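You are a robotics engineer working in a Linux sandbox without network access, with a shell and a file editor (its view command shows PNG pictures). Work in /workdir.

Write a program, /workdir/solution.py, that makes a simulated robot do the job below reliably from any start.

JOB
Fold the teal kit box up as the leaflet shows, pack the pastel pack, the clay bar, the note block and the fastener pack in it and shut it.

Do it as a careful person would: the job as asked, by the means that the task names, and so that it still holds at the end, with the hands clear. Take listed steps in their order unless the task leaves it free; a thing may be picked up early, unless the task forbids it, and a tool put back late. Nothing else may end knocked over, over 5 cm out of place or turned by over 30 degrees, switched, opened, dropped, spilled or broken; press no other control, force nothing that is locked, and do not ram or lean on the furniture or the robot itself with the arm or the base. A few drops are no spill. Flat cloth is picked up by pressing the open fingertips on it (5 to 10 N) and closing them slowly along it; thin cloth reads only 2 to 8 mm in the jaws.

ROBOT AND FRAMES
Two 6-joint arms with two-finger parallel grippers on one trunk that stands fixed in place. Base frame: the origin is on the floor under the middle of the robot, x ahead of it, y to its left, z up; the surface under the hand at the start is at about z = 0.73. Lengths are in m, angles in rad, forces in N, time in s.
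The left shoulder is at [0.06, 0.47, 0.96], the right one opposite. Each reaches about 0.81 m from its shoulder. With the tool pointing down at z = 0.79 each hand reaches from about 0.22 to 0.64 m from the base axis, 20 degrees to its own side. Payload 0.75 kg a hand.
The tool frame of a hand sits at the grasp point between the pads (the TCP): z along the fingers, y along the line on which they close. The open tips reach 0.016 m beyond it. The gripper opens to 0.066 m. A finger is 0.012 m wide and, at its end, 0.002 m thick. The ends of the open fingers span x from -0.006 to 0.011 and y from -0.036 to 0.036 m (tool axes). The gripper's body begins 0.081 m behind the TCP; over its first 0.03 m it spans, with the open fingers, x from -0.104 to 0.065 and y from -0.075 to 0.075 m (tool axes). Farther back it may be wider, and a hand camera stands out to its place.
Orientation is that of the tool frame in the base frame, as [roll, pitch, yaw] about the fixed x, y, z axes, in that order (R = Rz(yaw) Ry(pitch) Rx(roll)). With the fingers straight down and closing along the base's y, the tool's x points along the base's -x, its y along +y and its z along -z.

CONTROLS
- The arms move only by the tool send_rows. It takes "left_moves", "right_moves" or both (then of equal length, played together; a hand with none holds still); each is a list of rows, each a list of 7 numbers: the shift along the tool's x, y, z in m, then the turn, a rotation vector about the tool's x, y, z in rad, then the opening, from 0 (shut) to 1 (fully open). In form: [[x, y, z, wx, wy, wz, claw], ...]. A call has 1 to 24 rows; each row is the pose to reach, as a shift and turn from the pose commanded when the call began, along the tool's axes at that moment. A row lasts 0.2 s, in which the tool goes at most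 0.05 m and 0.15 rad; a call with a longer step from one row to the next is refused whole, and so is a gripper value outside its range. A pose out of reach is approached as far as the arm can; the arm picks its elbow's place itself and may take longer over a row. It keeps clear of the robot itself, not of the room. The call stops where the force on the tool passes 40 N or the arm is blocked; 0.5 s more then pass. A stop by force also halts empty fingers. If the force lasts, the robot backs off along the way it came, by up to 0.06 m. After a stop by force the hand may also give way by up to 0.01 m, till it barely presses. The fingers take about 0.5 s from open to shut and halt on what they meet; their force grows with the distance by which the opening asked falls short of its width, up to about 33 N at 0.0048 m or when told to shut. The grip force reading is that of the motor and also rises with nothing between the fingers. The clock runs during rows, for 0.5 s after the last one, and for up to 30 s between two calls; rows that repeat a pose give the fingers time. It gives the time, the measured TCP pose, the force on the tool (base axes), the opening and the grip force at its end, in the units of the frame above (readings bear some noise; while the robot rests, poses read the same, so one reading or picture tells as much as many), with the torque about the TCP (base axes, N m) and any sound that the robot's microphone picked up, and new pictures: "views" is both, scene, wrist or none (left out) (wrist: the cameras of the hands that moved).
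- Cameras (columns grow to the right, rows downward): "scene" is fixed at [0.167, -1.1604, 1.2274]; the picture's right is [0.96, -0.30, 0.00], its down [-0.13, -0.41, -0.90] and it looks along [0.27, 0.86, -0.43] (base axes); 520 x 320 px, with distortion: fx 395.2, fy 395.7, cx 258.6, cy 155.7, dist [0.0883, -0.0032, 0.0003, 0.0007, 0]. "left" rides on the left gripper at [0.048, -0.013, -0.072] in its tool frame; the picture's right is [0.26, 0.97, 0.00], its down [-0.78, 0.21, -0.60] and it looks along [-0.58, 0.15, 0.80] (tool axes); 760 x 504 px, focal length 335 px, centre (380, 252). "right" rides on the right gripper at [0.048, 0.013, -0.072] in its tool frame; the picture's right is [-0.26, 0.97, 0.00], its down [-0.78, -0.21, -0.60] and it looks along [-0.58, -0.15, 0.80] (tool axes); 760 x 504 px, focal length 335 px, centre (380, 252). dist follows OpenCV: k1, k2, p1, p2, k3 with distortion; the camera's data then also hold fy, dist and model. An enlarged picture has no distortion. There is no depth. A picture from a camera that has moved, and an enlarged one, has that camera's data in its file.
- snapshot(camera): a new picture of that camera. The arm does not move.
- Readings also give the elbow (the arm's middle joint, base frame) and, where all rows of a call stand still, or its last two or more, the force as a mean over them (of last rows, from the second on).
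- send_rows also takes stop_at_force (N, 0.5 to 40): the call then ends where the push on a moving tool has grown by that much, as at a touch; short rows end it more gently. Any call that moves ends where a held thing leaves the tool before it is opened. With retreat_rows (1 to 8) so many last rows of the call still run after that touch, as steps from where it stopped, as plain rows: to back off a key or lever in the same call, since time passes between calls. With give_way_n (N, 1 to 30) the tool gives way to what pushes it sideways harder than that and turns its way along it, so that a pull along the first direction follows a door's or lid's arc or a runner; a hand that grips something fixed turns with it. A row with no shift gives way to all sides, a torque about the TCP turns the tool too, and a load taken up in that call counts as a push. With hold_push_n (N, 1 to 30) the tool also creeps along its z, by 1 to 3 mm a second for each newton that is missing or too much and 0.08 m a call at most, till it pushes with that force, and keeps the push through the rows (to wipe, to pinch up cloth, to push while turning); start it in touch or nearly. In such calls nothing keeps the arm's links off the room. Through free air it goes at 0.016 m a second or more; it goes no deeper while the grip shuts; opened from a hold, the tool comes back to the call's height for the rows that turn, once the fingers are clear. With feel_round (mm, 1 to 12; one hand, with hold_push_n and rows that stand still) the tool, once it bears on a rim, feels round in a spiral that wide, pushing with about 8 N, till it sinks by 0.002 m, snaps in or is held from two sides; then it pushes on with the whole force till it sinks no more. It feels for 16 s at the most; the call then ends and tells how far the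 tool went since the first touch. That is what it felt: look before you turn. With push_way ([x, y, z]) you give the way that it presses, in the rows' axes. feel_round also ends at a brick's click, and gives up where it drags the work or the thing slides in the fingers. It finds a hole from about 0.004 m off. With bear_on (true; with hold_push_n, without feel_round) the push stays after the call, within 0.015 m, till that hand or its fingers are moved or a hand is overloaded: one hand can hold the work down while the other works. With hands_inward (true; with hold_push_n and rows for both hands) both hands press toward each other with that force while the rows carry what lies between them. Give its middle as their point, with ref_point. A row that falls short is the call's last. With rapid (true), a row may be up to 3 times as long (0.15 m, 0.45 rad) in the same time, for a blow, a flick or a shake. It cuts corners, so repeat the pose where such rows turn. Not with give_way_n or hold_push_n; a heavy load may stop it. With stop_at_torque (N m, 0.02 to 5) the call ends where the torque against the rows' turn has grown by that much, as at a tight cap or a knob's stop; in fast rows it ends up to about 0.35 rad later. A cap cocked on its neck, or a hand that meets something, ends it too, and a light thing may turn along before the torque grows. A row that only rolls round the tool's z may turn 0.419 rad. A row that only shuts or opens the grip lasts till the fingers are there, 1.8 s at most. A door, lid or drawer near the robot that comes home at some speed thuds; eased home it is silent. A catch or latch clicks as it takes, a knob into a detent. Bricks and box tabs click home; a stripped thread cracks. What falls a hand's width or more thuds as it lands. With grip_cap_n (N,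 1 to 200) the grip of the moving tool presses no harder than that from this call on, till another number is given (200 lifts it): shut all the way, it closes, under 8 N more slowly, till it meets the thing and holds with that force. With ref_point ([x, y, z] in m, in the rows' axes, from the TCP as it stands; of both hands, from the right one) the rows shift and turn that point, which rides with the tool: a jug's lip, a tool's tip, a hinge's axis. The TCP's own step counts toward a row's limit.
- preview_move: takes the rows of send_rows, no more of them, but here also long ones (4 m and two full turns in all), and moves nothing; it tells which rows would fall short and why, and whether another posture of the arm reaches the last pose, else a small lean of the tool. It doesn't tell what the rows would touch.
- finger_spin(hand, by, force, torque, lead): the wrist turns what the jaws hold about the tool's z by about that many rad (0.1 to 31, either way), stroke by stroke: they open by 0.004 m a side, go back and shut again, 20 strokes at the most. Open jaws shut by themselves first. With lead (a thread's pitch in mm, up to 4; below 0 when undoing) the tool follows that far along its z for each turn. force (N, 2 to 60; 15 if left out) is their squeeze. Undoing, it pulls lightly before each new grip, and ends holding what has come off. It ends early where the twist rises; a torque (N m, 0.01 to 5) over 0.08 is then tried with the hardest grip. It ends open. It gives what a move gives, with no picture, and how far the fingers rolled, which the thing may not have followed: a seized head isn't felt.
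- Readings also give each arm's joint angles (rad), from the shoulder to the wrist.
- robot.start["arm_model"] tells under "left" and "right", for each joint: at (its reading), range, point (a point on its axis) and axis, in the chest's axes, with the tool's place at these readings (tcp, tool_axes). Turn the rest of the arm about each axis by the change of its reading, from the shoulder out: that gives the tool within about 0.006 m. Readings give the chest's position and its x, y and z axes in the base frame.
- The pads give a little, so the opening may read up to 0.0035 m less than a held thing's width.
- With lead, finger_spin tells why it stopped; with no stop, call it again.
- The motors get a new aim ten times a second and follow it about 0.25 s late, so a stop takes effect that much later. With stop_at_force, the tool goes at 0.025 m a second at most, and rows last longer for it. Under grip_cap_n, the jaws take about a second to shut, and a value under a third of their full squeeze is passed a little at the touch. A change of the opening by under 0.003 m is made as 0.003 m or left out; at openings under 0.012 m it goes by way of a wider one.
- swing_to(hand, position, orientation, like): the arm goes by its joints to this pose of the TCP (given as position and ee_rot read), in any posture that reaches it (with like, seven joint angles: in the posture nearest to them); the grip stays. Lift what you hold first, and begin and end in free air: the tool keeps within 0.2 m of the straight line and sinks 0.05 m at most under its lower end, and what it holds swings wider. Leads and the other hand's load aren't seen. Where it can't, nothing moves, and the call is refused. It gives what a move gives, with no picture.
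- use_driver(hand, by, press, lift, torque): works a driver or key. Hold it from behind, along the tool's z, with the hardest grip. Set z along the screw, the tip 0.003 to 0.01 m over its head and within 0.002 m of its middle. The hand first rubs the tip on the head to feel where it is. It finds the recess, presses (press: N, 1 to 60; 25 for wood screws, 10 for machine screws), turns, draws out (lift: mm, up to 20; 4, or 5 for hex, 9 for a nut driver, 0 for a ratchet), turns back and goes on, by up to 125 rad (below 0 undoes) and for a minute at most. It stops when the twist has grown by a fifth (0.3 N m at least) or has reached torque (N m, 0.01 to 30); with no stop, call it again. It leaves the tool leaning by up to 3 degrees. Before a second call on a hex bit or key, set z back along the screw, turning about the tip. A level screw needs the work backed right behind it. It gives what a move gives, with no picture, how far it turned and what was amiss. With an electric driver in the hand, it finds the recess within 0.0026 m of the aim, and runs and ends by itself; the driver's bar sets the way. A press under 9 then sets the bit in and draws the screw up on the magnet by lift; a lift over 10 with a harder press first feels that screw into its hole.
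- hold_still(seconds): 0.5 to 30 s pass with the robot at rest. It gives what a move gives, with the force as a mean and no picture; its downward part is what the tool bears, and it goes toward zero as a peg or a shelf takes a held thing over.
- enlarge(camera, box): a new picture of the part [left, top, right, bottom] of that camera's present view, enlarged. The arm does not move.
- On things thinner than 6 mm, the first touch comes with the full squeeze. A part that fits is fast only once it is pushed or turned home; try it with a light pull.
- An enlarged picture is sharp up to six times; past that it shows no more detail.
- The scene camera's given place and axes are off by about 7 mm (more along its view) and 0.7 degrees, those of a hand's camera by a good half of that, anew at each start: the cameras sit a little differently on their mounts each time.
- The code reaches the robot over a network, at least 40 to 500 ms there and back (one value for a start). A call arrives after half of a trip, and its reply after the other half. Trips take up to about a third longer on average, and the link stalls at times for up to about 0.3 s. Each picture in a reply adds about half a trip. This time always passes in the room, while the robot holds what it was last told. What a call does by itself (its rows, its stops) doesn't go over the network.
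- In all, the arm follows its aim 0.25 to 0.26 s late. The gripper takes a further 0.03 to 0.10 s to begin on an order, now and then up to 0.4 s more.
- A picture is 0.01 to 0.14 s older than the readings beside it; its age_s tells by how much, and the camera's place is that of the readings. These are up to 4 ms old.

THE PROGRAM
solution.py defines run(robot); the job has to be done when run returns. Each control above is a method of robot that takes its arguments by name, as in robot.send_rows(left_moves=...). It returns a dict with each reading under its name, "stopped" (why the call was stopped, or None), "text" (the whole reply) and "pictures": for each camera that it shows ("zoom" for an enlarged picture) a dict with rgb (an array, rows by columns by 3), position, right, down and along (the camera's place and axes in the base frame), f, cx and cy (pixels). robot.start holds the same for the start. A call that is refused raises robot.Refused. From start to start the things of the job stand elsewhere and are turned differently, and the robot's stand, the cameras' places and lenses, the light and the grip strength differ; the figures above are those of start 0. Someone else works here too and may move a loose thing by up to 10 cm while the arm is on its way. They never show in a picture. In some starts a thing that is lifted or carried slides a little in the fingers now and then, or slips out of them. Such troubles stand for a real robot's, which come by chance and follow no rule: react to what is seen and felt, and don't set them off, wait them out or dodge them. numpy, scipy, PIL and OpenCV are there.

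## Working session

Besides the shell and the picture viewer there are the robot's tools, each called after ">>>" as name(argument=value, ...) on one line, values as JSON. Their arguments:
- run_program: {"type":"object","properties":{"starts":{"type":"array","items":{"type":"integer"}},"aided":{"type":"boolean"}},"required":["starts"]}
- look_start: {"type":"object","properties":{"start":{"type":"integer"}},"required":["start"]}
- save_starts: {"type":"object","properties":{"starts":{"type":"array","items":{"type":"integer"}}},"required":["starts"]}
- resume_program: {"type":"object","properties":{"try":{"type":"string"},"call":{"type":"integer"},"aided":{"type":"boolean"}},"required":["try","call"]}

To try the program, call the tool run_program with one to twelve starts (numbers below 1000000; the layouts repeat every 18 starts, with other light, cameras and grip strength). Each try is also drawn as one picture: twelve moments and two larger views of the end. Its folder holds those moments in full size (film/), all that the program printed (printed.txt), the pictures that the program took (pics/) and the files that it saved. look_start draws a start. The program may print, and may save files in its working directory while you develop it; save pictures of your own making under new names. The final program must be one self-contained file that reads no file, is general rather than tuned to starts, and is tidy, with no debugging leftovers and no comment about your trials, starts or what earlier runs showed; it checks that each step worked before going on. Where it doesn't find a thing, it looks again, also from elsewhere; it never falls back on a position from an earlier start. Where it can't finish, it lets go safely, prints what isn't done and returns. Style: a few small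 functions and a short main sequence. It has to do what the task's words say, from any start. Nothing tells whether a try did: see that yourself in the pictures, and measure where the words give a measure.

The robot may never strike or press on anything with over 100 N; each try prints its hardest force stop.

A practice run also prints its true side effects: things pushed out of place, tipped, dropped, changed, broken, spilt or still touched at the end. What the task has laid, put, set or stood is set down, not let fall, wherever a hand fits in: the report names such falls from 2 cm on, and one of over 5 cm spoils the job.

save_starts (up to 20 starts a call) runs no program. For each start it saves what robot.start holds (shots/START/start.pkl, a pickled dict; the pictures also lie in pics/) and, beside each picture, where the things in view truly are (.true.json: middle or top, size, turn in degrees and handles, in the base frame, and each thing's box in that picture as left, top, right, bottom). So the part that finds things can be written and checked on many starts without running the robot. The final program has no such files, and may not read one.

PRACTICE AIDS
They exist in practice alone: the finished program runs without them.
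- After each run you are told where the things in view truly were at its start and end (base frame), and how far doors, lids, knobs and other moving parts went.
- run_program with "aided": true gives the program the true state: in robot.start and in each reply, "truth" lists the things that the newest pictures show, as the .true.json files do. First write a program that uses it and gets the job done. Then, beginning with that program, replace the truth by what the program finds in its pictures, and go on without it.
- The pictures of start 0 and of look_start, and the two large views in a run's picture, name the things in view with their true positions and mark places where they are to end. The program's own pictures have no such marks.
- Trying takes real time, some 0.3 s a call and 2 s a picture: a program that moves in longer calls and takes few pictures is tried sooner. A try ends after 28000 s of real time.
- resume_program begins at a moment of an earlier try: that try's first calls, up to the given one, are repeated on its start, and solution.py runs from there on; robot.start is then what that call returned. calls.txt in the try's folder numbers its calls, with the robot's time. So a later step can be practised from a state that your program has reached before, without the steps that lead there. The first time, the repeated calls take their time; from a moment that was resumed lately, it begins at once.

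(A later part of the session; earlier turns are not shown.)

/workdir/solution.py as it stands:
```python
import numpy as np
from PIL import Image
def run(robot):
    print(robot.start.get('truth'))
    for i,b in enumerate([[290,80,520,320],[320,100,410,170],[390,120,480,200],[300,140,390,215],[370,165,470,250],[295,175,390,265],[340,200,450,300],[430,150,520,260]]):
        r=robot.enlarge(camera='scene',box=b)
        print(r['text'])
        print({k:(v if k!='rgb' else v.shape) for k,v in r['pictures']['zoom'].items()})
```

View /workdir/m.png

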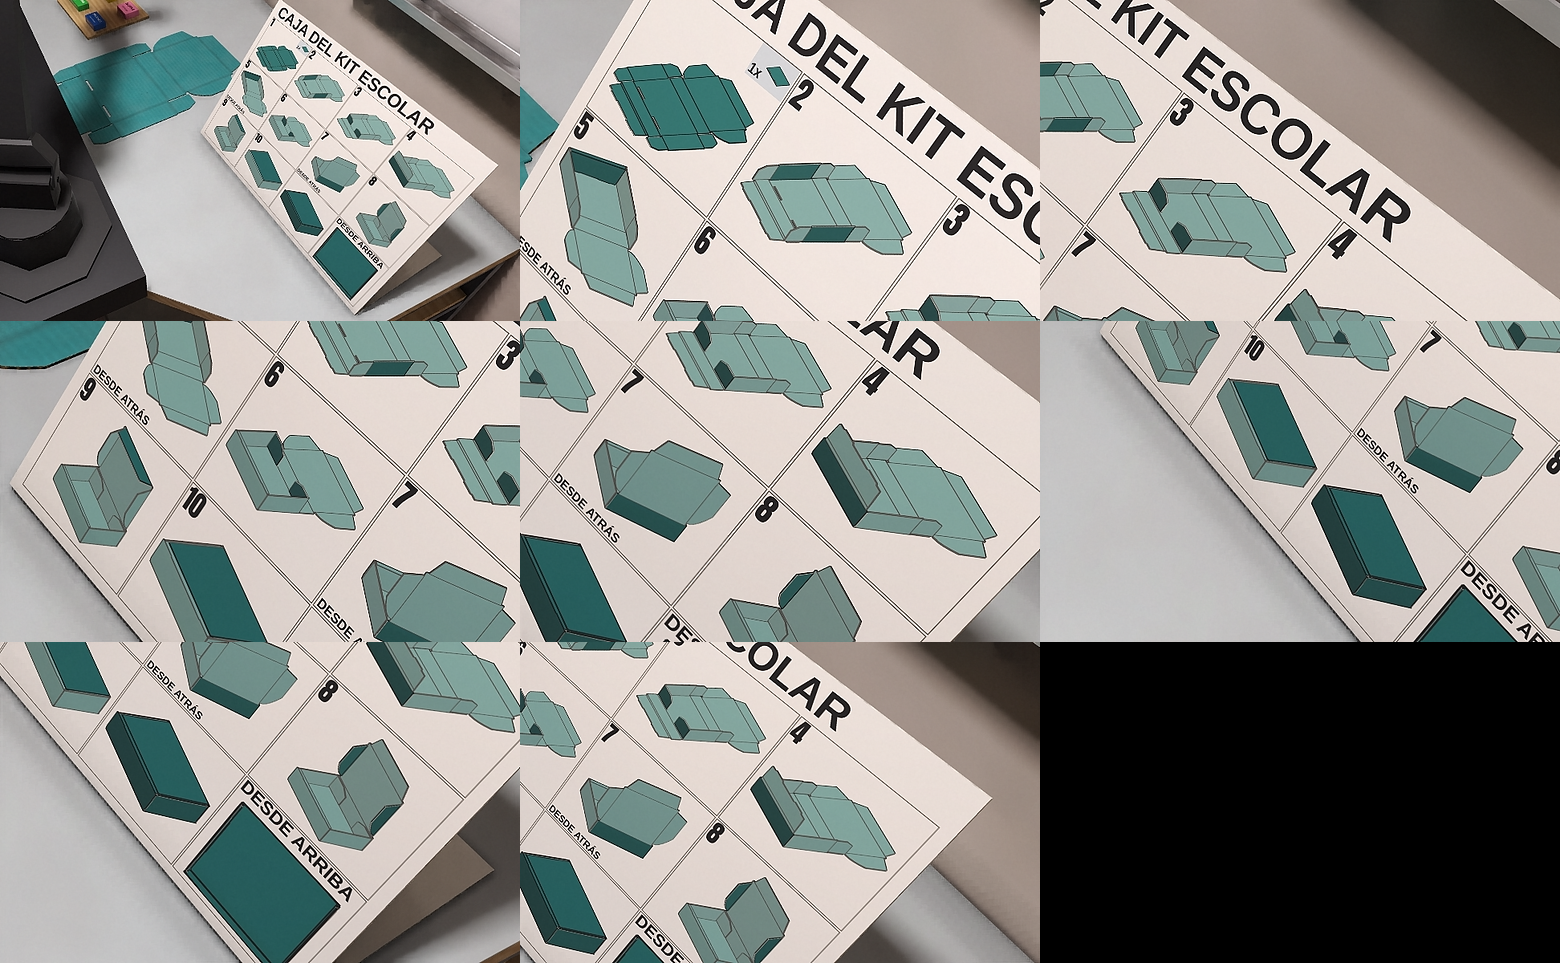

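View /workdir/runs/002_start8/film.png

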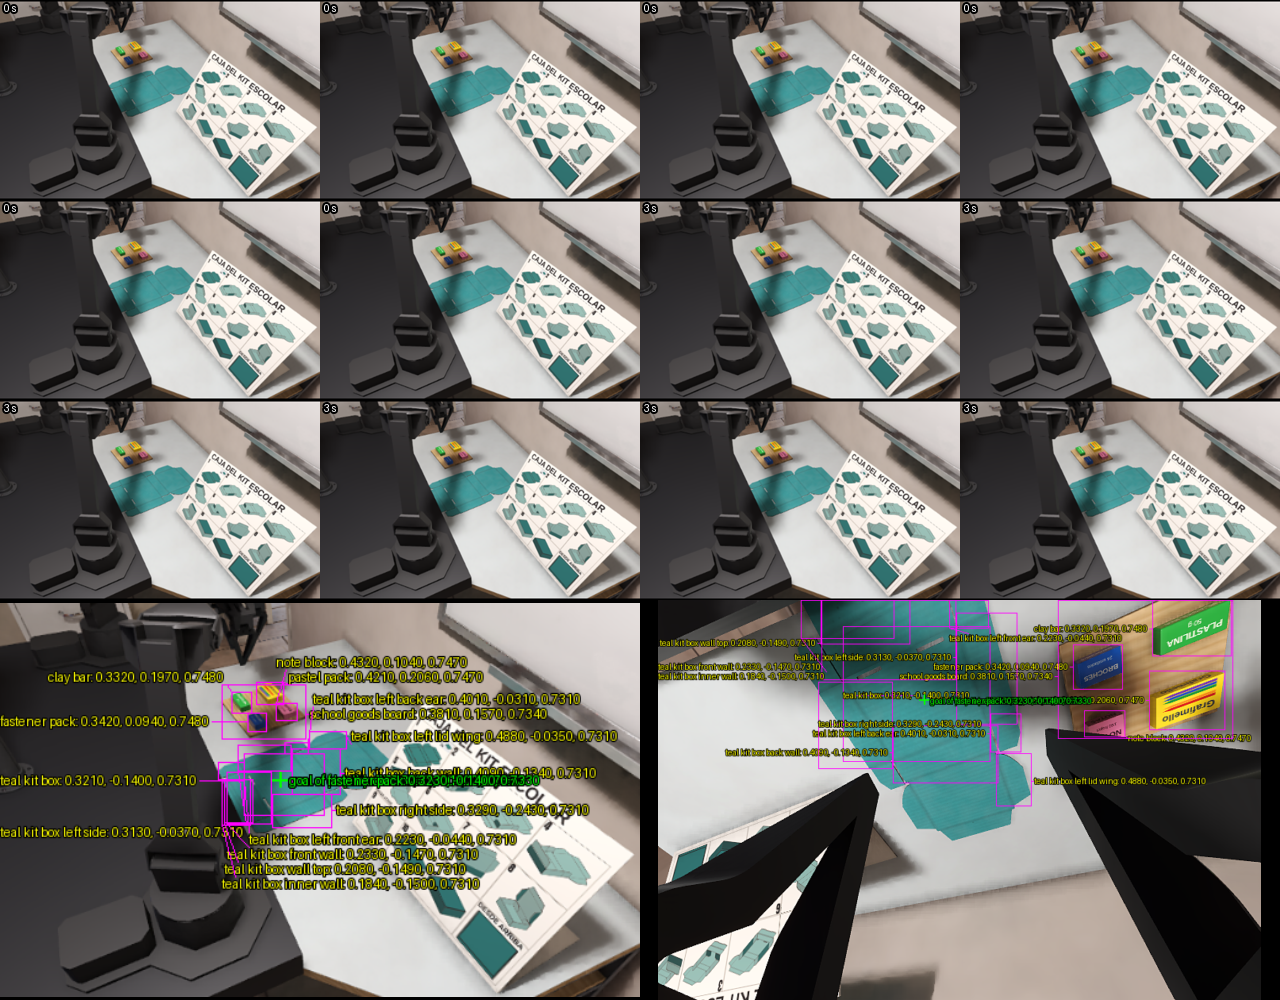

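```bash
cd /workdir; cat > geo.py <<'EOF'
import json,numpy as np,collections
acc=collections.defaultdict(lambda: collections.defaultdict(list))
for s in range(18):
    t={}
    for c in ['scene','left','right']:
        t.update({x['name']:x for x in json.load(open(f'shots/{s}/pics/000_{c}.true.json'))['things']})
    b=t['teal kit box']; c=np.array(b['centre'])
    # refine yaw from far parts
    if 'teal kit box lid' in t: d=np.array(t['teal kit box lid']['centre'])-c
    else: continue
    a=np.arctan2(d[1],d[0]); R=np.array([[np.cos(a),-np.sin(a),0],[np.sin(a),np.cos(a),0],[0,0,1]])
    for n,x in t.items():
        if n.startswith('teal'):
            for k in ['centre','pivot','top']:
                if k in x: acc[n][k].append(R.T@(np.array(x[k])-c))
            if 'axis' in x: acc[n]['axis'].append(R.T@np.array(x['axis']))
            if 'handles' in x: acc[n]['handle'].append(R.T@(np.array(x['handles'][0])-c))
            if 'shut_open' in x: acc[n]['so'].append(np.array(x['shut_open'])/1000)
for n,v in acc.items():
    print(n,len(list(v.values())[0]))
    for k,l in v.items(): print('    ',k,np.round(np.mean(l,0)*1000,1),np.round(np.std(l,0)*1000,1))
EOF
python3 geo.py
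```

```text
teal kit box 9
     centre [0. 0. 0.] [0. 0. 0.]
teal kit box inside 9
     top [1.7 0.2 2. ] [0.5 0.3 0. ]
teal kit box back wall 9
     centre [88.2 -0.   0. ] [0.3 0.4 0. ]
     pivot [66.7  0.   0. ] [0.5 0.4 0. ]
     axis [    2.4 -1000.6     0. ] [3.3 2.4 0. ]
     so [90.  0.] [0. 0.]
teal kit box right back ear 9
     centre [  87.5 -102.7    0. ] [0.6 0.4 0. ]
     pivot [  63.3 -103.7    0. ] [0.6 0.4 0. ]
     axis [    2.4 -1000.6     0. ] [3.3 2.4 0. ]
     handle [105.8 -98.8   0. ] [0.4 0.4 0. ]
     so [90.  0.] [0. 0.]
teal kit box right side 9
     centre [ 1.000e-01 -1.031e+02  0.000e+00] [0.7 0.4 0. ]
     pivot [ -0.  -81.7   0. ] [0.4 0.5 0. ]
     axis [-1000.6    -2.4     0. ] [2.4 3.3 0. ]
     so [90.  0.] [0. 0.]
teal kit box lid 9
     centre [171.4  -0.    0. ] [0.3 0.  0. ]
     pivot [1.096e+02 1.000e-01 0.000e+00] [0.5 0.3 0. ]
     axis [    2.4 -1000.6     0. ] [3.3 2.4 0. ]
     so [90.  0.] [0. 0.]
teal kit box right lid wing 7
     centre [174.  -92.9   0. ] [0.7 0.2 0. ]
     pivot [171.4 -77.1   0. ] [0.3 0.4 0. ]
     axis [-1000.7    -2.1     0. ] [2.3 3.6 0. ]
     handle [ 183.5 -103.9    0. ] [0.5 0.2 0. ]
     so [90.  0.] [0. 0.]
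teal kit box left back ear 8
     centre [ 87.6 102.9   0. ] [0.4 0.5 0. ]
     pivot [ 63.2 103.9   0. ] [0.3 0.4 0. ]
     axis [    2.  -1000.4     0. ] [3.3 2.5 0. ]
     handle [105.6  94.1   0. ] [0.5 0.2 0. ]
     so [90.  0.] [0. 0.]
teal kit box left lid wing 5
     centre [174.1  93.    0. ] [0.4 0.3 0. ]
     pivot [171.1  77.1   0. ] [0.2 0.3 0. ]
     axis [1.e+03 5.e-01 0.e+00] [2.4 3.2 0. ]
     handle [183.4 104.1   0. ] [0.3 0.5 0. ]
     so [90.  0.] [0. 0.]
teal kit box left side 9
     centre [-1.000e-01  1.032e+02  0.000e+00] [0.4 0.3 0. ]
     pivot [ 0.1 81.4  0. ] [0.4 0.3 0. ]
     axis [1000.6    2.4    0. ] [2.4 3.3 0. ]
     so [90.  0.] [0. 0.]
teal kit box front wall 7
     centre [-88.4  -0.4   0. ] [0.5 0.3 0. ]
     pivot [-66.5  -0.    0. ] [0.3 0.5 0. ]
     axis [  -3.2 1000.6    0. ] [2.6 2.  0. ]
     so [90.  0.] [0. 0.]
teal kit box right front ear 4
     centre [ -89.9 -102.9    0. ] [0.3 0.1 0. ]
     pivot [ -62.9 -103.5    0. ] [0.6 0.4 0. ]
     axis [  -2.3 1003.     0. ] [4.2 0.8 0. ]
     handle [-111.1  -98.7    0. ] [0.5 0.6 0. ]
     so [90.  0.] [0. 0.]
teal kit box wall top 1
     centre [-112.7    0.     0. ] [0. 0. 0.]
     pivot [-109.6   -0.3    0. ] [0. 0. 0.]
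     axis [ -5.5 997.4   0. ] [0. 0. 0.]
     so [90.  0.] [0. 0.]
teal kit box left front ear 3
     centre [-90.3 102.5   0. ] [0.3 0.3 0. ]
     pivot [-63.2 103.8   0. ] [0.4 0.3 0. ]
     axis [  -4.5 1001.     0. ] [1.9 2.6 0. ]
     handle [-111.1   93.7    0. ] [0.2 0.5 0. ]
     so [90.  0.] [0. 0.]
teal kit box inner wall 1
     centre [-137.3   -0.5    0. ] [0. 0. 0.]
     pivot [-116.3   -0.5    0. ] [0. 0. 0.]
     axis [ -5.5 997.4   0. ] [0. 0. 0.]
     handle [-150.7   -0.9    0. ] [0. 0. 0.]
     so [90.  0.] [0. 0.]
teal kit box lid flap 2
     centre [2.494e+02 1.000e-01 0.000e+00] [0.3 0.2 0. ]
     pivot [ 2.323e+02 -2.000e-01  0.000e+00] [0.2 0.  0. ]
     axis [   1.4 -998.8    0. ] [2.1 1.6 0. ]
     handle [2.589e+02 2.000e-01 0.000e+00] [0.2 0.4 0. ]
     so [90.  0.] [0. 0.]
```

```bash
mkdir -p /workdir/dev; cd /workdir; cat > dev/lib0.py <<'EOF'
import numpy as np, pickle, time
from scipy.spatial.transform import Rotation as Rot

def rotv(v): return Rot.from_rotvec(v).as_matrix()
def logr(R): return Rot.from_matrix(R).as_rotvec()
def Rx(a): return rotv([np.radians(a),0,0])
def Ry(a): return rotv([0,np.radians(a),0])
def Rz(a): return rotv([0,0,np.radians(a)])
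DOWN=np.diag([-1.,1,-1])
np.set_printoptions(precision=4,suppress=True,linewidth=200)
LOG=[]
class Bot:
    def __init__(s,robot):
        s.r=robot; s.last=robot.start; s.cmd={}; s.claw={}
        for h in ('left','right'):
            s.cmd[h]=s.read(h); s.claw[h]=min(1,s.last[h+'_gripper_width']/0.066)
        s.truth={}; s.note(robot.start,'start')
    def note(s,r,tag=''):
        for t in r.get('truth',[]) or []: s.truth[t['name'].replace('teal kit box ','')]=t
        LOG.append(dict(tag=tag,r=r,cmd={h:(p.copy(),R.copy()) for h,(p,R) in s.cmd.items()}))
    def read(s,h):
        return np.array(s.last[h+'_position']),Rot.from_euler('xyz',s.last[h+'_ee_rot']).as_matrix()
    def go(s,goals,step=0.04,turn=0.14,hold=0,tag='',**kw):
        """goals: hand -> list of (p,R,claw); all lists equally long"""
        n=len(next(iter(goals.values())))
        cur={h:(s.cmd[h][0],s.cmd[h][1],s.claw[h]) for h in goals}
        path={h:[] for h in goals}
        for i in range(n):
            tg={h:tuple(c if g is None else g for g,c in zip(goals[h][i],cur[h])) for h in goals}
            m=1
            for h in goals:
                m=max(m,int(np.ceil(np.linalg.norm(np.array(tg[h][0])-cur[h][0])/step-1e-6)),int(np.ceil(np.linalg.norm(logr(cur[h][1].T@tg[h][1]))/turn-1e-6)))
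            for h in goals:
                w=logr(cur[h][1].T@tg[h][1])
                for k in range(1,m+1):
                    f=k/m
                    path[h].append((cur[h][0]+f*(np.array(tg[h][0])-cur[h][0]),cur[h][1]@rotv(f*w),cur[h][2]+f*(tg[h][2]-cur[h][2])))
                cur[h]=path[h][-1]
        for h in goals: path[h]+= [path[h][-1]]*hold
        N=len(path[h]); views=kw.pop('views',None)
        for a in range(0,N,24):
            args=dict(kw)
            for h in goals:
                p0,R0=s.cmd[h]
                args[h+'_moves']=[[*map(float,R0.T@(p-p0)),*map(float,logr(R0.T@R)),float(np.clip(c,0,1))] for p,R,c in path[h][a:a+24]]
            if views and a+24>=N: args['views']=views
            r=s.r.send_rows(**args); s.last=r
            for h in goals:
                p,R,c=path[h][a:a+24][-1]; s.cmd[h]=(p,R); s.claw[h]=c
            s.note(r,tag)
            if r['stopped']:
                print('STOPPED',r['text'])
                for h in goals: s.cmd[h]=s.read(h)
                break
        return r
    def move(s,h,p=None,R=None,claw=None,**kw):
        return s.go({h:[(p,R,claw)]},**kw)
    def snap(s,cam,tag=''):
        r=s.r.snapshot(camera=cam); s.note(r,tag); return r
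    def angles(s):
        return {k:v['now'] for k,v in s.truth.items() if 'now' in v and abs(v['now'])>0.5}
def save(name='log.pkl'):
    pickle.dump(LOG,open(name,'wb'))
EOF
cat > dev/e1.py <<'EOF'
def run(robot):
    b=Bot(robot)
    c=np.array(b.truth['teal kit box']['centre'])
    b.move('left',[0.36,0.25,1.0],DOWN)
    r=b.move('right',c+[0.0,0,0.2],DOWN@Ry(0),views='wrist'); print(r['text'])
    r=b.move('right',c+[0.02,0,0.25],Ry(25)@DOWN,views='wrist'); print(r['text'])
    r=b.move('right',c+[-0.02,0,0.12],Ry(25)@DOWN,claw=0,views='wrist'); print(r['text'])
    r=b.move('right',c+[0.10,0,0.12],Ry(25)@DOWN,claw=0.5,views='wrist'); print(r['text'])
    r=b.move('right',c+[0.0,0,0.15],DOWN,claw=1,views='scene'); print(r['text'])
    r=robot.enlarge(camera='scene',box=[150,0,400,200])
    r=b.move('right',None,Rz(90)@DOWN,claw=1,views='both'); print(r['text'])
    r=robot.enlarge(camera='scene',box=[150,0,400,200])
    r=b.move('right',None,Rz(90)@DOWN,claw=0,views='both'); print(r['text'])
    r=robot.enlarge(camera='scene',box=[150,0,400,200])
    r=b.move('right',None,DOWN,claw=0,views='scene'); print(r['text'])
    r=robot.enlarge(camera='scene',box=[150,0,400,200])
    print(b.r.snapshot(camera='left').keys())
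    save()
EOF
cat dev/lib0.py dev/e1.py > solution.py; python3 -c "import mujoco" ; pip list 2>/dev/null
```

```text
(no output)
```

>>> run_program(starts=[12], aided=true)

```text
start 12: the program ran to its end; ended at 22 s after 14 calls; force stops 0; side effects: none; picture: runs/003_start12/film.png
truly, at the start (base frame, m): teal kit box middle [0.322, -0.169, 0.731], turned -90.0 degrees; pastel pack middle [0.442, 0.137, 0.747], turned -101.0 degrees; teal kit box inside top [0.323, -0.169, 0.733], turned -90.0 degrees; clay bar middle [0.354, 0.154, 0.748], turned -101.0 degrees; note block middle [0.423, 0.036, 0.747], turned -101.0 degrees; fastener pack middle [0.334, 0.053, 0.748], turned -101.0 degrees; teal kit box back wall middle [0.41, -0.169, 0.731], turned to -0.0 degrees (shut 90.0, open 0.0); teal kit box left back ear middle [0.409, -0.066, 0.731], turned to 0.0 degrees (shut 90.0, open 0.0); teal kit box left side middle [0.322, -0.066, 0.731], turned to 0.0 degrees (shut 90.0, open 0.0); teal kit box lid middle [0.493, -0.169, 0.731], turned to -0.0 degrees (shut 90.0, open 0.0); school goods board middle [0.39, 0.101, 0.734], turned -101.0 degrees; teal kit box left lid wing middle [0.496, -0.076, 0.731], turned to 0.0 degrees (shut 90.0, open 0.0); teal kit box right back ear middle [0.409, -0.272, 0.731], turned to 0.0 degrees (shut 90.0, open 0.0); teal kit box right side middle [0.321, -0.272, 0.731], turned to 0.0 degrees (shut 90.0, open 0.0); teal kit box right lid wing middle [0.495, -0.262, 0.731], turned to 0.0 degrees (shut 90.0, open 0.0); teal kit box front wall middle [0.233, -0.169, 0.731], turned to -0.0 degrees (shut 90.0, open 0.0)
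truly, at the end (base frame, m): teal kit box middle [0.322, -0.169, 0.731], turned -90.0 degrees; pastel pack middle [0.442, 0.137, 0.747], turned -101.0 degrees; teal kit box inside top [0.323, -0.169, 0.733], turned -90.0 degrees; clay bar middle [0.354, 0.154, 0.748], turned -101.0 degrees; note block middle [0.423, 0.036, 0.747], turned -101.0 degrees; fastener pack middle [0.334, 0.053, 0.748], turned -101.0 degrees; teal kit box back wall middle [0.41, -0.169, 0.731], turned to -0.0 degrees (shut 90.0, open 0.0); teal kit box front wall middle [0.233, -0.169, 0.731], turned to -0.0 degrees (shut 90.0, open 0.0); teal kit box left side middle [0.322, -0.066, 0.731], turned to 0.0 degrees (shut 90.0, open 0.0); teal kit box right side middle [0.321, -0.272, 0.731], turned to 0.0 degrees (shut 90.0, open 0.0); teal kit box left back ear middle [0.409, -0.066, 0.731], turned to 0.0 degrees (shut 90.0, open 0.0); teal kit box right back ear middle [0.409, -0.272, 0.731], turned to 0.0 degrees (shut 90.0, open 0.0); teal kit box left front ear middle [0.231, -0.066, 0.731], turned to -0.0 degrees (shut 90.0, open 0.0); teal kit box right front ear middle [0.231, -0.272, 0.731], turned to -0.0 degrees (shut 90.0, open 0.0); teal kit box lid middle [0.493, -0.169, 0.731], turned to -0.0 degrees (shut 90.0, open 0.0); teal kit box left lid wing middle [0.496, -0.076, 0.731], turned to 0.0 degrees (shut 90.0, open 0.0)
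truly, parts that move: teal kit box back wall turns from 90 (shut) to 0 (open) degrees: -0 at the start, -0 to -0 on the way, -0 at the end; teal kit box left back ear turns from 90 (shut) to 0 (open) degrees: 0 at the start, 0 to 0 on the way, 0 at the end; teal kit box left side turns from 90 (shut) to 0 (open) degrees: 0 at the start, 0 to 0 on the way, 0 at the end; teal kit box lid turns from 90 (shut) to 0 (open) degrees: -0 at the start, -0 to -0 on the way, -0 at the end; teal kit box left lid wing turns from 90 (shut) to 0 (open) degrees: 0 at the start, 0 to 0 on the way, 0 at the end; teal kit box right back ear turns from 90 (shut) to 0 (open) degrees: 0 at the start, 0 to 0 on the way, 0 at the end; teal kit box right side turns from 90 (shut) to 0 (open) degrees: 0 at the start, 0 to 0 on the way, 0 at the end; teal kit box right lid wing turns from 90 (shut) to 0 (open) degrees: 0 at the start, 0 to 0 on the way, 0 at the end
.0]]
clock: 13.7
left_position: [0.3616, 0.2497, 0.9977]
left_ee_rot: [3.14, -0.007, -3.138]
left_ft_force: [3.8, -3.3, 0.4]
left_ft_torque: [0.07, 0.05, 0.07]
left_gripper_width: 0.0659
left_gripper_force: 0.1
left_joint angles: [0.63, 0.07, 0.0, 1.695, 0.002, 1.384, 0.632]
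left_elbow: [0.1249, 0.4229, 1.2549]
right_position: [0.3233, -0.1696, 0.878]
right_ee_rot: [-3.141, -0.005, -1.581]
right_ft_force: [2.9, 3.2, -1.9]
right_ft_torque: [0.04, -0.07, -0.04]
right_gripper_width: 0.0659
right_gripper_force: 0.1
right_joint angles: [0.852, 0.288, 0.0, 1.817, -0.003, 1.042, -0.705]
right_elbow: [0.154, -0.363, 1.2309]
right joints allow a turn about the tool's z of: [3.665, -2.269]
chest position: [-0.0, 0.0001, 0.9602]
chest axes: [[1.0, 0.0, 0.0], [0.0, 1.0, 0.0], [0.0, 0.0, 1.0]]
clock: 16.1
left_position: [0.3616, 0.2498, 0.9977]
left_ee_rot: [3.14, -0.005, -3.138]
left_ft_force: [3.2, -3.7, 0.5]
left_mean force: [2.88, -2.89, 0.14]
left_ft_torque: [0.02, 0.05, 0.05]
left_gripper_width: 0.0659
left_gripper_force: 0.0
left_joint angles: [0.63, 0.07, 0.0, 1.695, 0.002, 1.384, 0.632]
left_elbow: [0.1249, 0.4229, 1.2549]
right_position: [0.3231, -0.1696, 0.8781]
right_ee_rot: [-3.141, -0.005, -1.579]
right_ft_force: [2.5, 2.8, -1.1]
right_mean force: [2.83, 2.94, -1.93]
right_ft_torque: [0.08, -0.05, -0.12]
right_gripper_width: 0.0
right_gripper_force: 24.8
right_joint angles: [0.853, 0.288, 0.0, 1.817, -0.003, 1.042, -0.707]
right_elbow: [0.154, -0.363, 1.2309]
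right joints allow a turn about the tool's z of: [3.665, -2.269]
chest position: [-0.0, 0.0001, 0.9602]
chest axes: [[1.0, 0.0, 0.0], [0.0, 1.0, 0.0], [0.0, 0.0, 1.0]]
clock: 20.4
left_position: [0.3615, 0.25, 0.9979]
left_ee_rot: [3.14, -0.005, -3.138]
left_ft_force: [2.7, -2.3, -0.2]
left_ft_torque: [0.06, -0.01, 0.06]
left_gripper_width: 0.0659
left_gripper_force: 0.0
left_joint angles: [0.63, 0.068, 0.0, 1.695, 0.002, 1.384, 0.632]
left_elbow: [0.1249, 0.4229, 1.2549]
right_position: [0.3222, -0.1703, 0.8784]
right_ee_rot: [-3.133, -0.004, -3.137]
right_ft_force: [2.2, 2.0, -2.0]
right_ft_torque: [0.11, -0.02, 0.04]
right_gripper_width: 0.0
right_gripper_force: 24.5
right_joint angles: [0.853, 0.286, 0.0, 1.819, -0.003, 1.044, 0.848]
right_elbow: [0.1531, -0.3631, 1.2311]
right joints allow a turn about the tool's z of: [2.094, -3.84]
chest position: [-0.0, 0.0001, 0.9602]
chest axes: [[1.0, 0.0, 0.0], [0.0, 1.0, 0.0], [0.0, 0.0, 1.0]]
dict_keys(['stopped', 'text', 'taken', 'truth', 'pictures'])
```

```bash
cd /workdir; cat > dev/mont.py <<'EOF'
import sys,glob
from PIL import Image,ImageDraw
def mont(fs,cols,out='/workdir/m.png',scale=1.0):
    ims=[Image.open(f).convert('RGB') for f in fs]
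    w=int(max(i.width for i in ims)*scale);h=int(max(i.height for i in ims)*scale)
    W=Image.new('RGB',(w*cols,h*((len(ims)+cols-1)//cols)))
    for k,(i,f) in enumerate(zip(ims,fs)):
        i=i.resize((int(i.width*scale),int(i.height*scale)),Image.LANCZOS)
        ImageDraw.Draw(i).text((3,3),f.split('/')[-1][:-4],fill=(255,255,0))
        W.paste(i,((k%cols)*w,(k//cols)*h))
    W.save(out)
if __name__=='__main__':
    cols=int(sys.argv[1]); sc=float(sys.argv[2])
    mont(sys.argv[3:],cols,scale=sc)
EOF
ls runs/003_start12 runs/003_start12/pics; python3 dev/mont.py 2 1 $(ls runs/003_start12/pics/*right.png | tail -n +2); cp m.png m1.png;  python3 dev/mont.py 2 1.4 runs/003_start12/pics/*zoom.png
```

```text
runs/003_start12:
calls.txt
film
film.png
log.pkl
pics
printed.txt
solution.py

runs/003_start12/pics:
000_left.json
000_left.png
000_right.json
000_right.png
000_scene.json
000_scene.png
002_right.json
002_right.png
003_right.json
003_right.png
004_right.json
004_right.png
006_right.json
006_right.png
007_scene.json
007_scene.png
008_zoom.json
008_zoom.png
009_right.json
009_right.png
009_scene.json
009_scene.png
010_zoom.json
010_zoom.png
011_right.json
011_right.png
011_scene.json
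011_scene.png
012_zoom.json
012_zoom.png
013_scene.json
013_scene.png
014_zoom.json
014_zoom.png
015_left.json
015_left.png
```

View /workdir/m1.png

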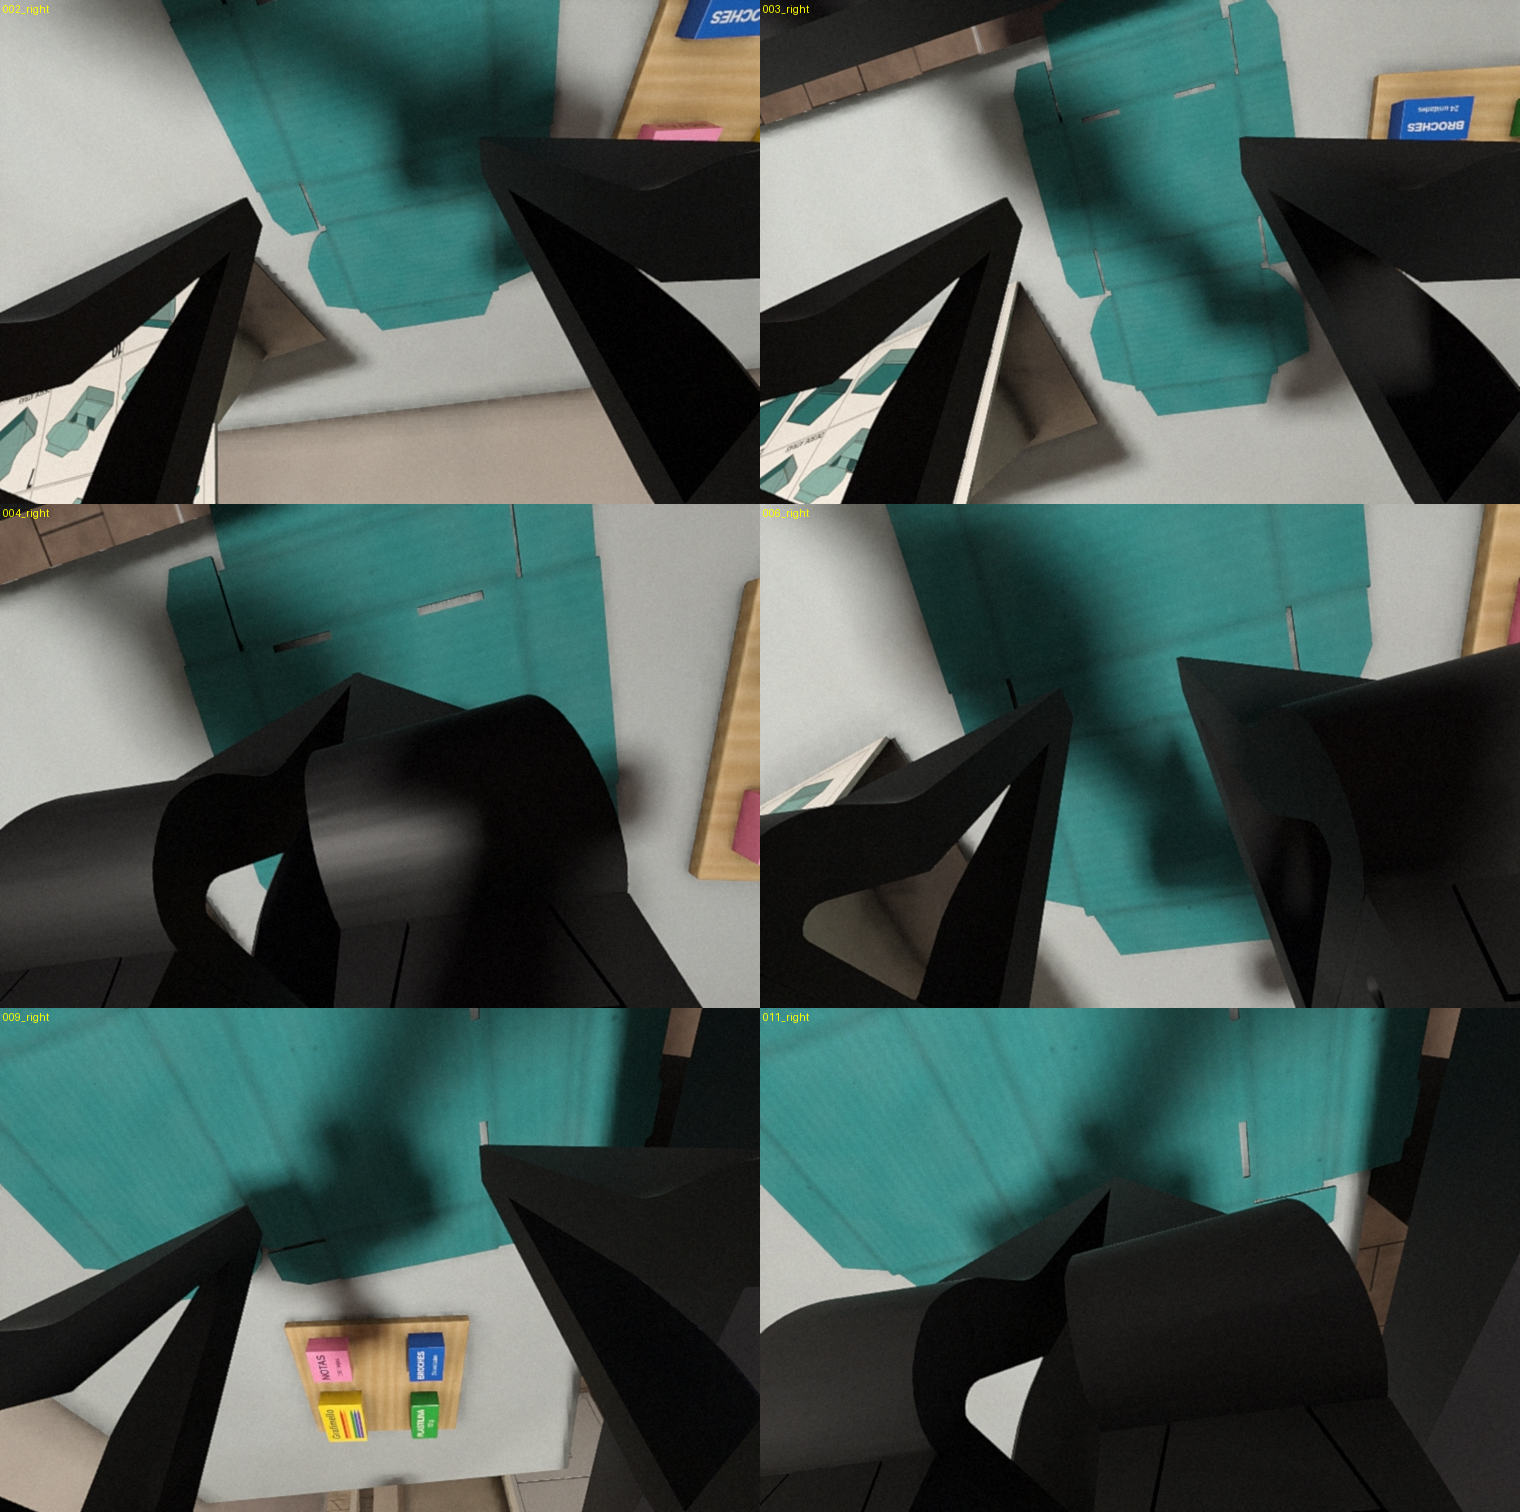

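View /workdir/m.png

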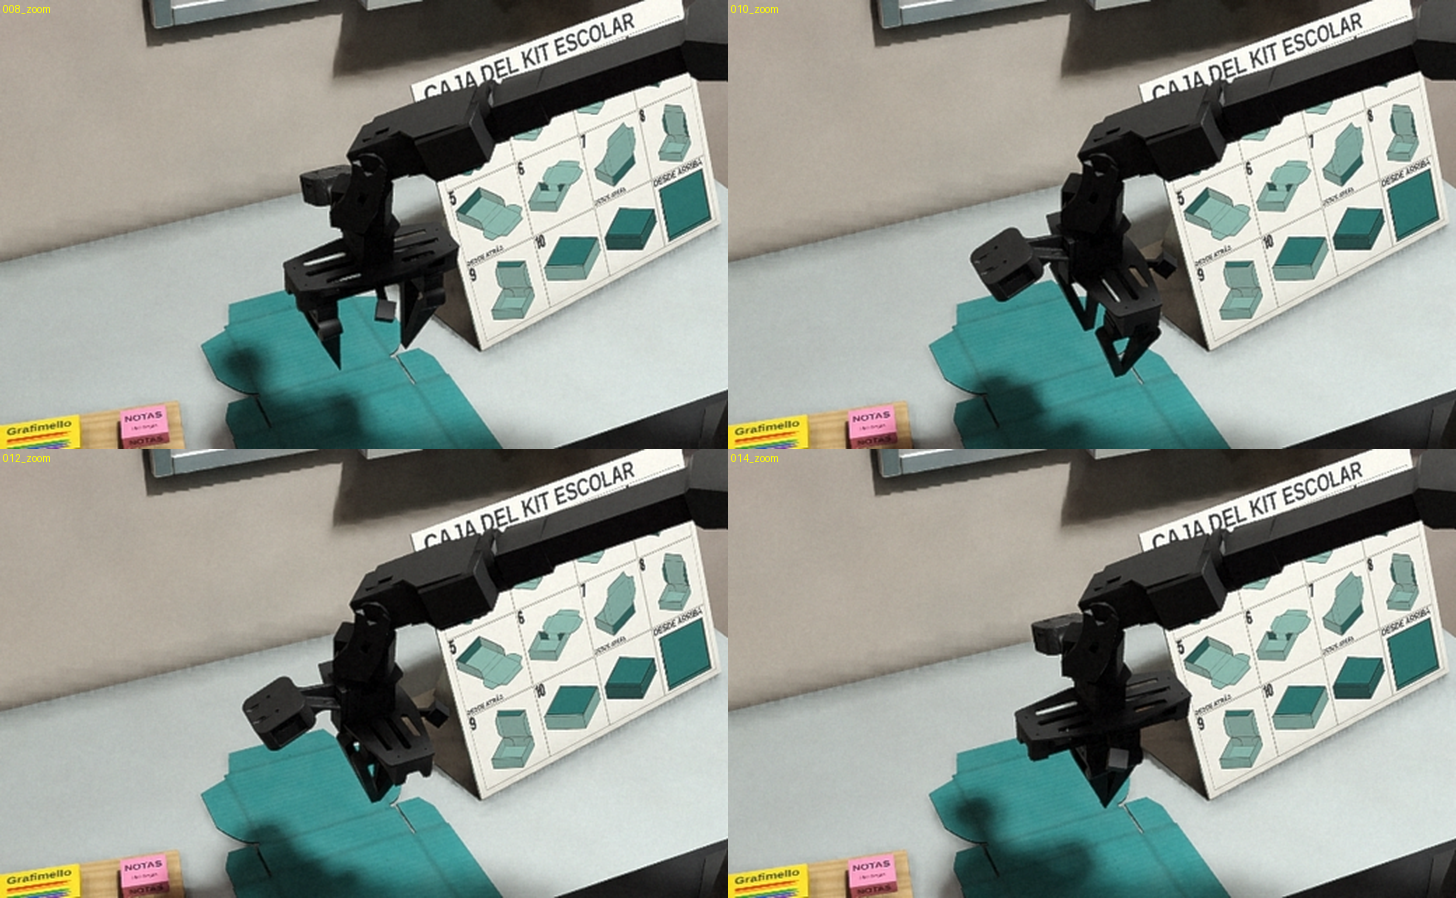

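```bash
cd /workdir; cat > dev/e2.py <<'EOF'
def run(robot):
    b=Bot(robot)
    c=np.array(b.truth['teal kit box']['centre'])
    b.move('left',[0.36,0.25,1.0],DOWN)
    for du in (-0.04,0.08,0.2):
        r=b.move('right',c+[du,0,0.2],Ry(36)@DOWN,views='wrist',hold=2)
        r=robot.enlarge(camera='right',box=[150,0,570,280]); b.note(r,'zoom')
    # look at right gripper with left cam
    b.move('right',[0.36,-0.05,0.88],DOWN)
    RL=Rx(-50)@Rz(-90)@DOWN
    print(robot.preview_move(left_moves=[[*(b.cmd['left'][1].T@(np.array([0.36,0.10,0.96])-b.cmd['left'][0])),*logr(b.cmd['left'][1].T@RL),1]])['text'])
    RL=Rx(-35)@Rz(-90)@DOWN
    b.move('left',[0.36,0.2,0.90],RL)
    b.move('left',[0.36,0.11,0.86],RL)
    for yaw,cl in [(0,1),(-45,1),(-90,1),(-90,0),(0,0)]:
        b.move('right',None,Rz(yaw)@DOWN,claw=cl,hold=3)
        b.snap('left')
        r=robot.enlarge(camera='left',box=[220,100,540,340]); b.note(r,'zoom')
    save()
EOF
cat dev/lib0.py dev/e2.py > solution.py
```

```text
(no output)
```

>>> run_program(starts=[12], aided=true)

```text
start 12: the program ran to its end; ended at 35 s after 26 calls; force stops 0; side effects: none; picture: runs/004_start12/film.png
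truly, at the start (base frame, m): teal kit box middle [0.322, -0.169, 0.731], turned -90.0 degrees; pastel pack middle [0.442, 0.137, 0.747], turned -101.0 degrees; teal kit box inside top [0.323, -0.169, 0.733], turned -90.0 degrees; clay bar middle [0.354, 0.154, 0.748], turned -101.0 degrees; note block middle [0.423, 0.036, 0.747], turned -101.0 degrees; fastener pack middle [0.334, 0.053, 0.748], turned -101.0 degrees; teal kit box back wall middle [0.41, -0.169, 0.731], turned to -0.0 degrees (shut 90.0, open 0.0); teal kit box left back ear middle [0.409, -0.066, 0.731], turned to 0.0 degrees (shut 90.0, open 0.0); teal kit box left side middle [0.322, -0.066, 0.731], turned to 0.0 degrees (shut 90.0, open 0.0); teal kit box lid middle [0.493, -0.169, 0.731], turned to -0.0 degrees (shut 90.0, open 0.0); school goods board middle [0.39, 0.101, 0.734], turned -101.0 degrees; teal kit box left lid wing middle [0.496, -0.076, 0.731], turned to 0.0 degrees (shut 90.0, open 0.0); teal kit box right back ear middle [0.409, -0.272, 0.731], turned to 0.0 degrees (shut 90.0, open 0.0); teal kit box right side middle [0.321, -0.272, 0.731], turned to 0.0 degrees (shut 90.0, open 0.0); teal kit box right lid wing middle [0.495, -0.262, 0.731], turned to 0.0 degrees (shut 90.0, open 0.0); teal kit box front wall middle [0.233, -0.169, 0.731], turned to -0.0 degrees (shut 90.0, open 0.0)
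truly, at the end (base frame, m): teal kit box middle [0.322, -0.169, 0.731], turned -90.0 degrees; pastel pack middle [0.442, 0.137, 0.747], turned -101.0 degrees; teal kit box inside top [0.323, -0.169, 0.733], turned -90.0 degrees; clay bar middle [0.354, 0.154, 0.748], turned -101.0 degrees; note block middle [0.423, 0.036, 0.747], turned -101.0 degrees; fastener pack middle [0.334, 0.053, 0.748], turned -101.0 degrees; school goods board middle [0.39, 0.101, 0.734], turned -101.0 degrees; teal kit box left side middle [0.322, -0.066, 0.731], turned to 0.0 degrees (shut 90.0, open 0.0); teal kit box left front ear middle [0.231, -0.066, 0.731], turned to -0.0 degrees (shut 90.0, open 0.0); teal kit box left back ear middle [0.409, -0.066, 0.731], turned to 0.0 degrees (shut 90.0, open 0.0); teal kit box front wall middle [0.233, -0.169, 0.731], turned to -0.0 degrees (shut 90.0, open 0.0); teal kit box wall top middle [0.208, -0.169, 0.731], turned to -0.0 degrees (shut 90.0, open 0.0); teal kit box inner wall middle [0.184, -0.169, 0.731], turned to -0.0 degrees (shut 90.0, open 0.0); teal kit box back wall middle [0.41, -0.169, 0.731], turned to -0.0 degrees (shut 90.0, open 0.0); teal kit box left lid wing middle [0.496, -0.076, 0.731], turned to 0.0 degrees (shut 90.0, open 0.0); teal kit box right side middle [0.321, -0.272, 0.731], turned to 0.0 degrees (shut 90.0, open 0.0)
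truly, parts that move: teal kit box back wall turns from 90 (shut) to 0 (open) degrees: -0 at the start, -0 to -0 on the way, -0 at the end; teal kit box left back ear turns from 90 (shut) to 0 (open) degrees: 0 at the start, 0 to 0 on the way, 0 at the end; teal kit box left side turns from 90 (shut) to 0 (open) degrees: 0 at the start, 0 to 0 on the way, 0 at the end; teal kit box lid turns from 90 (shut) to 0 (open) degrees: -0 at the start, -0 to -0 on the way, -0 at the end; teal kit box left lid wing turns from 90 (shut) to 0 (open) degrees: 0 at the start, 0 to 0 on the way, 0 at the end; teal kit box right back ear turns from 90 (shut) to 0 (open) degrees: 0 at the start, 0 to 0 on the way, 0 at the end; teal kit box right side turns from 90 (shut) to 0 (open) degrees: 0 at the start, 0 to 0 on the way, 0 at the end; teal kit box right lid wing turns from 90 (shut) to 0 (open) degrees: 0 at the start, 0 to 0 on the way, 0 at the end
every row is in reach
```

```bash
cd /workdir; cd runs/004_start12/pics; ls *.png; cd /workdir; python3 dev/mont.py 2 1 $(ls runs/004_start12/pics/*.png | tail -n +4 | head -6); cp m.png m1.png;  python3 dev/mont.py 2 0.8 $(ls runs/004_start12/pics/*left.png | tail -n +2)
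```

```text
000_left.png
000_right.png
000_scene.png
002_right.png
003_zoom.png
004_right.png
006_zoom.png
007_right.png
008_zoom.png
016_left.png
017_zoom.png
019_left.png
020_zoom.png
023_left.png
024_zoom.png
026_left.png
027_zoom.png
030_left.png
031_zoom.png
```

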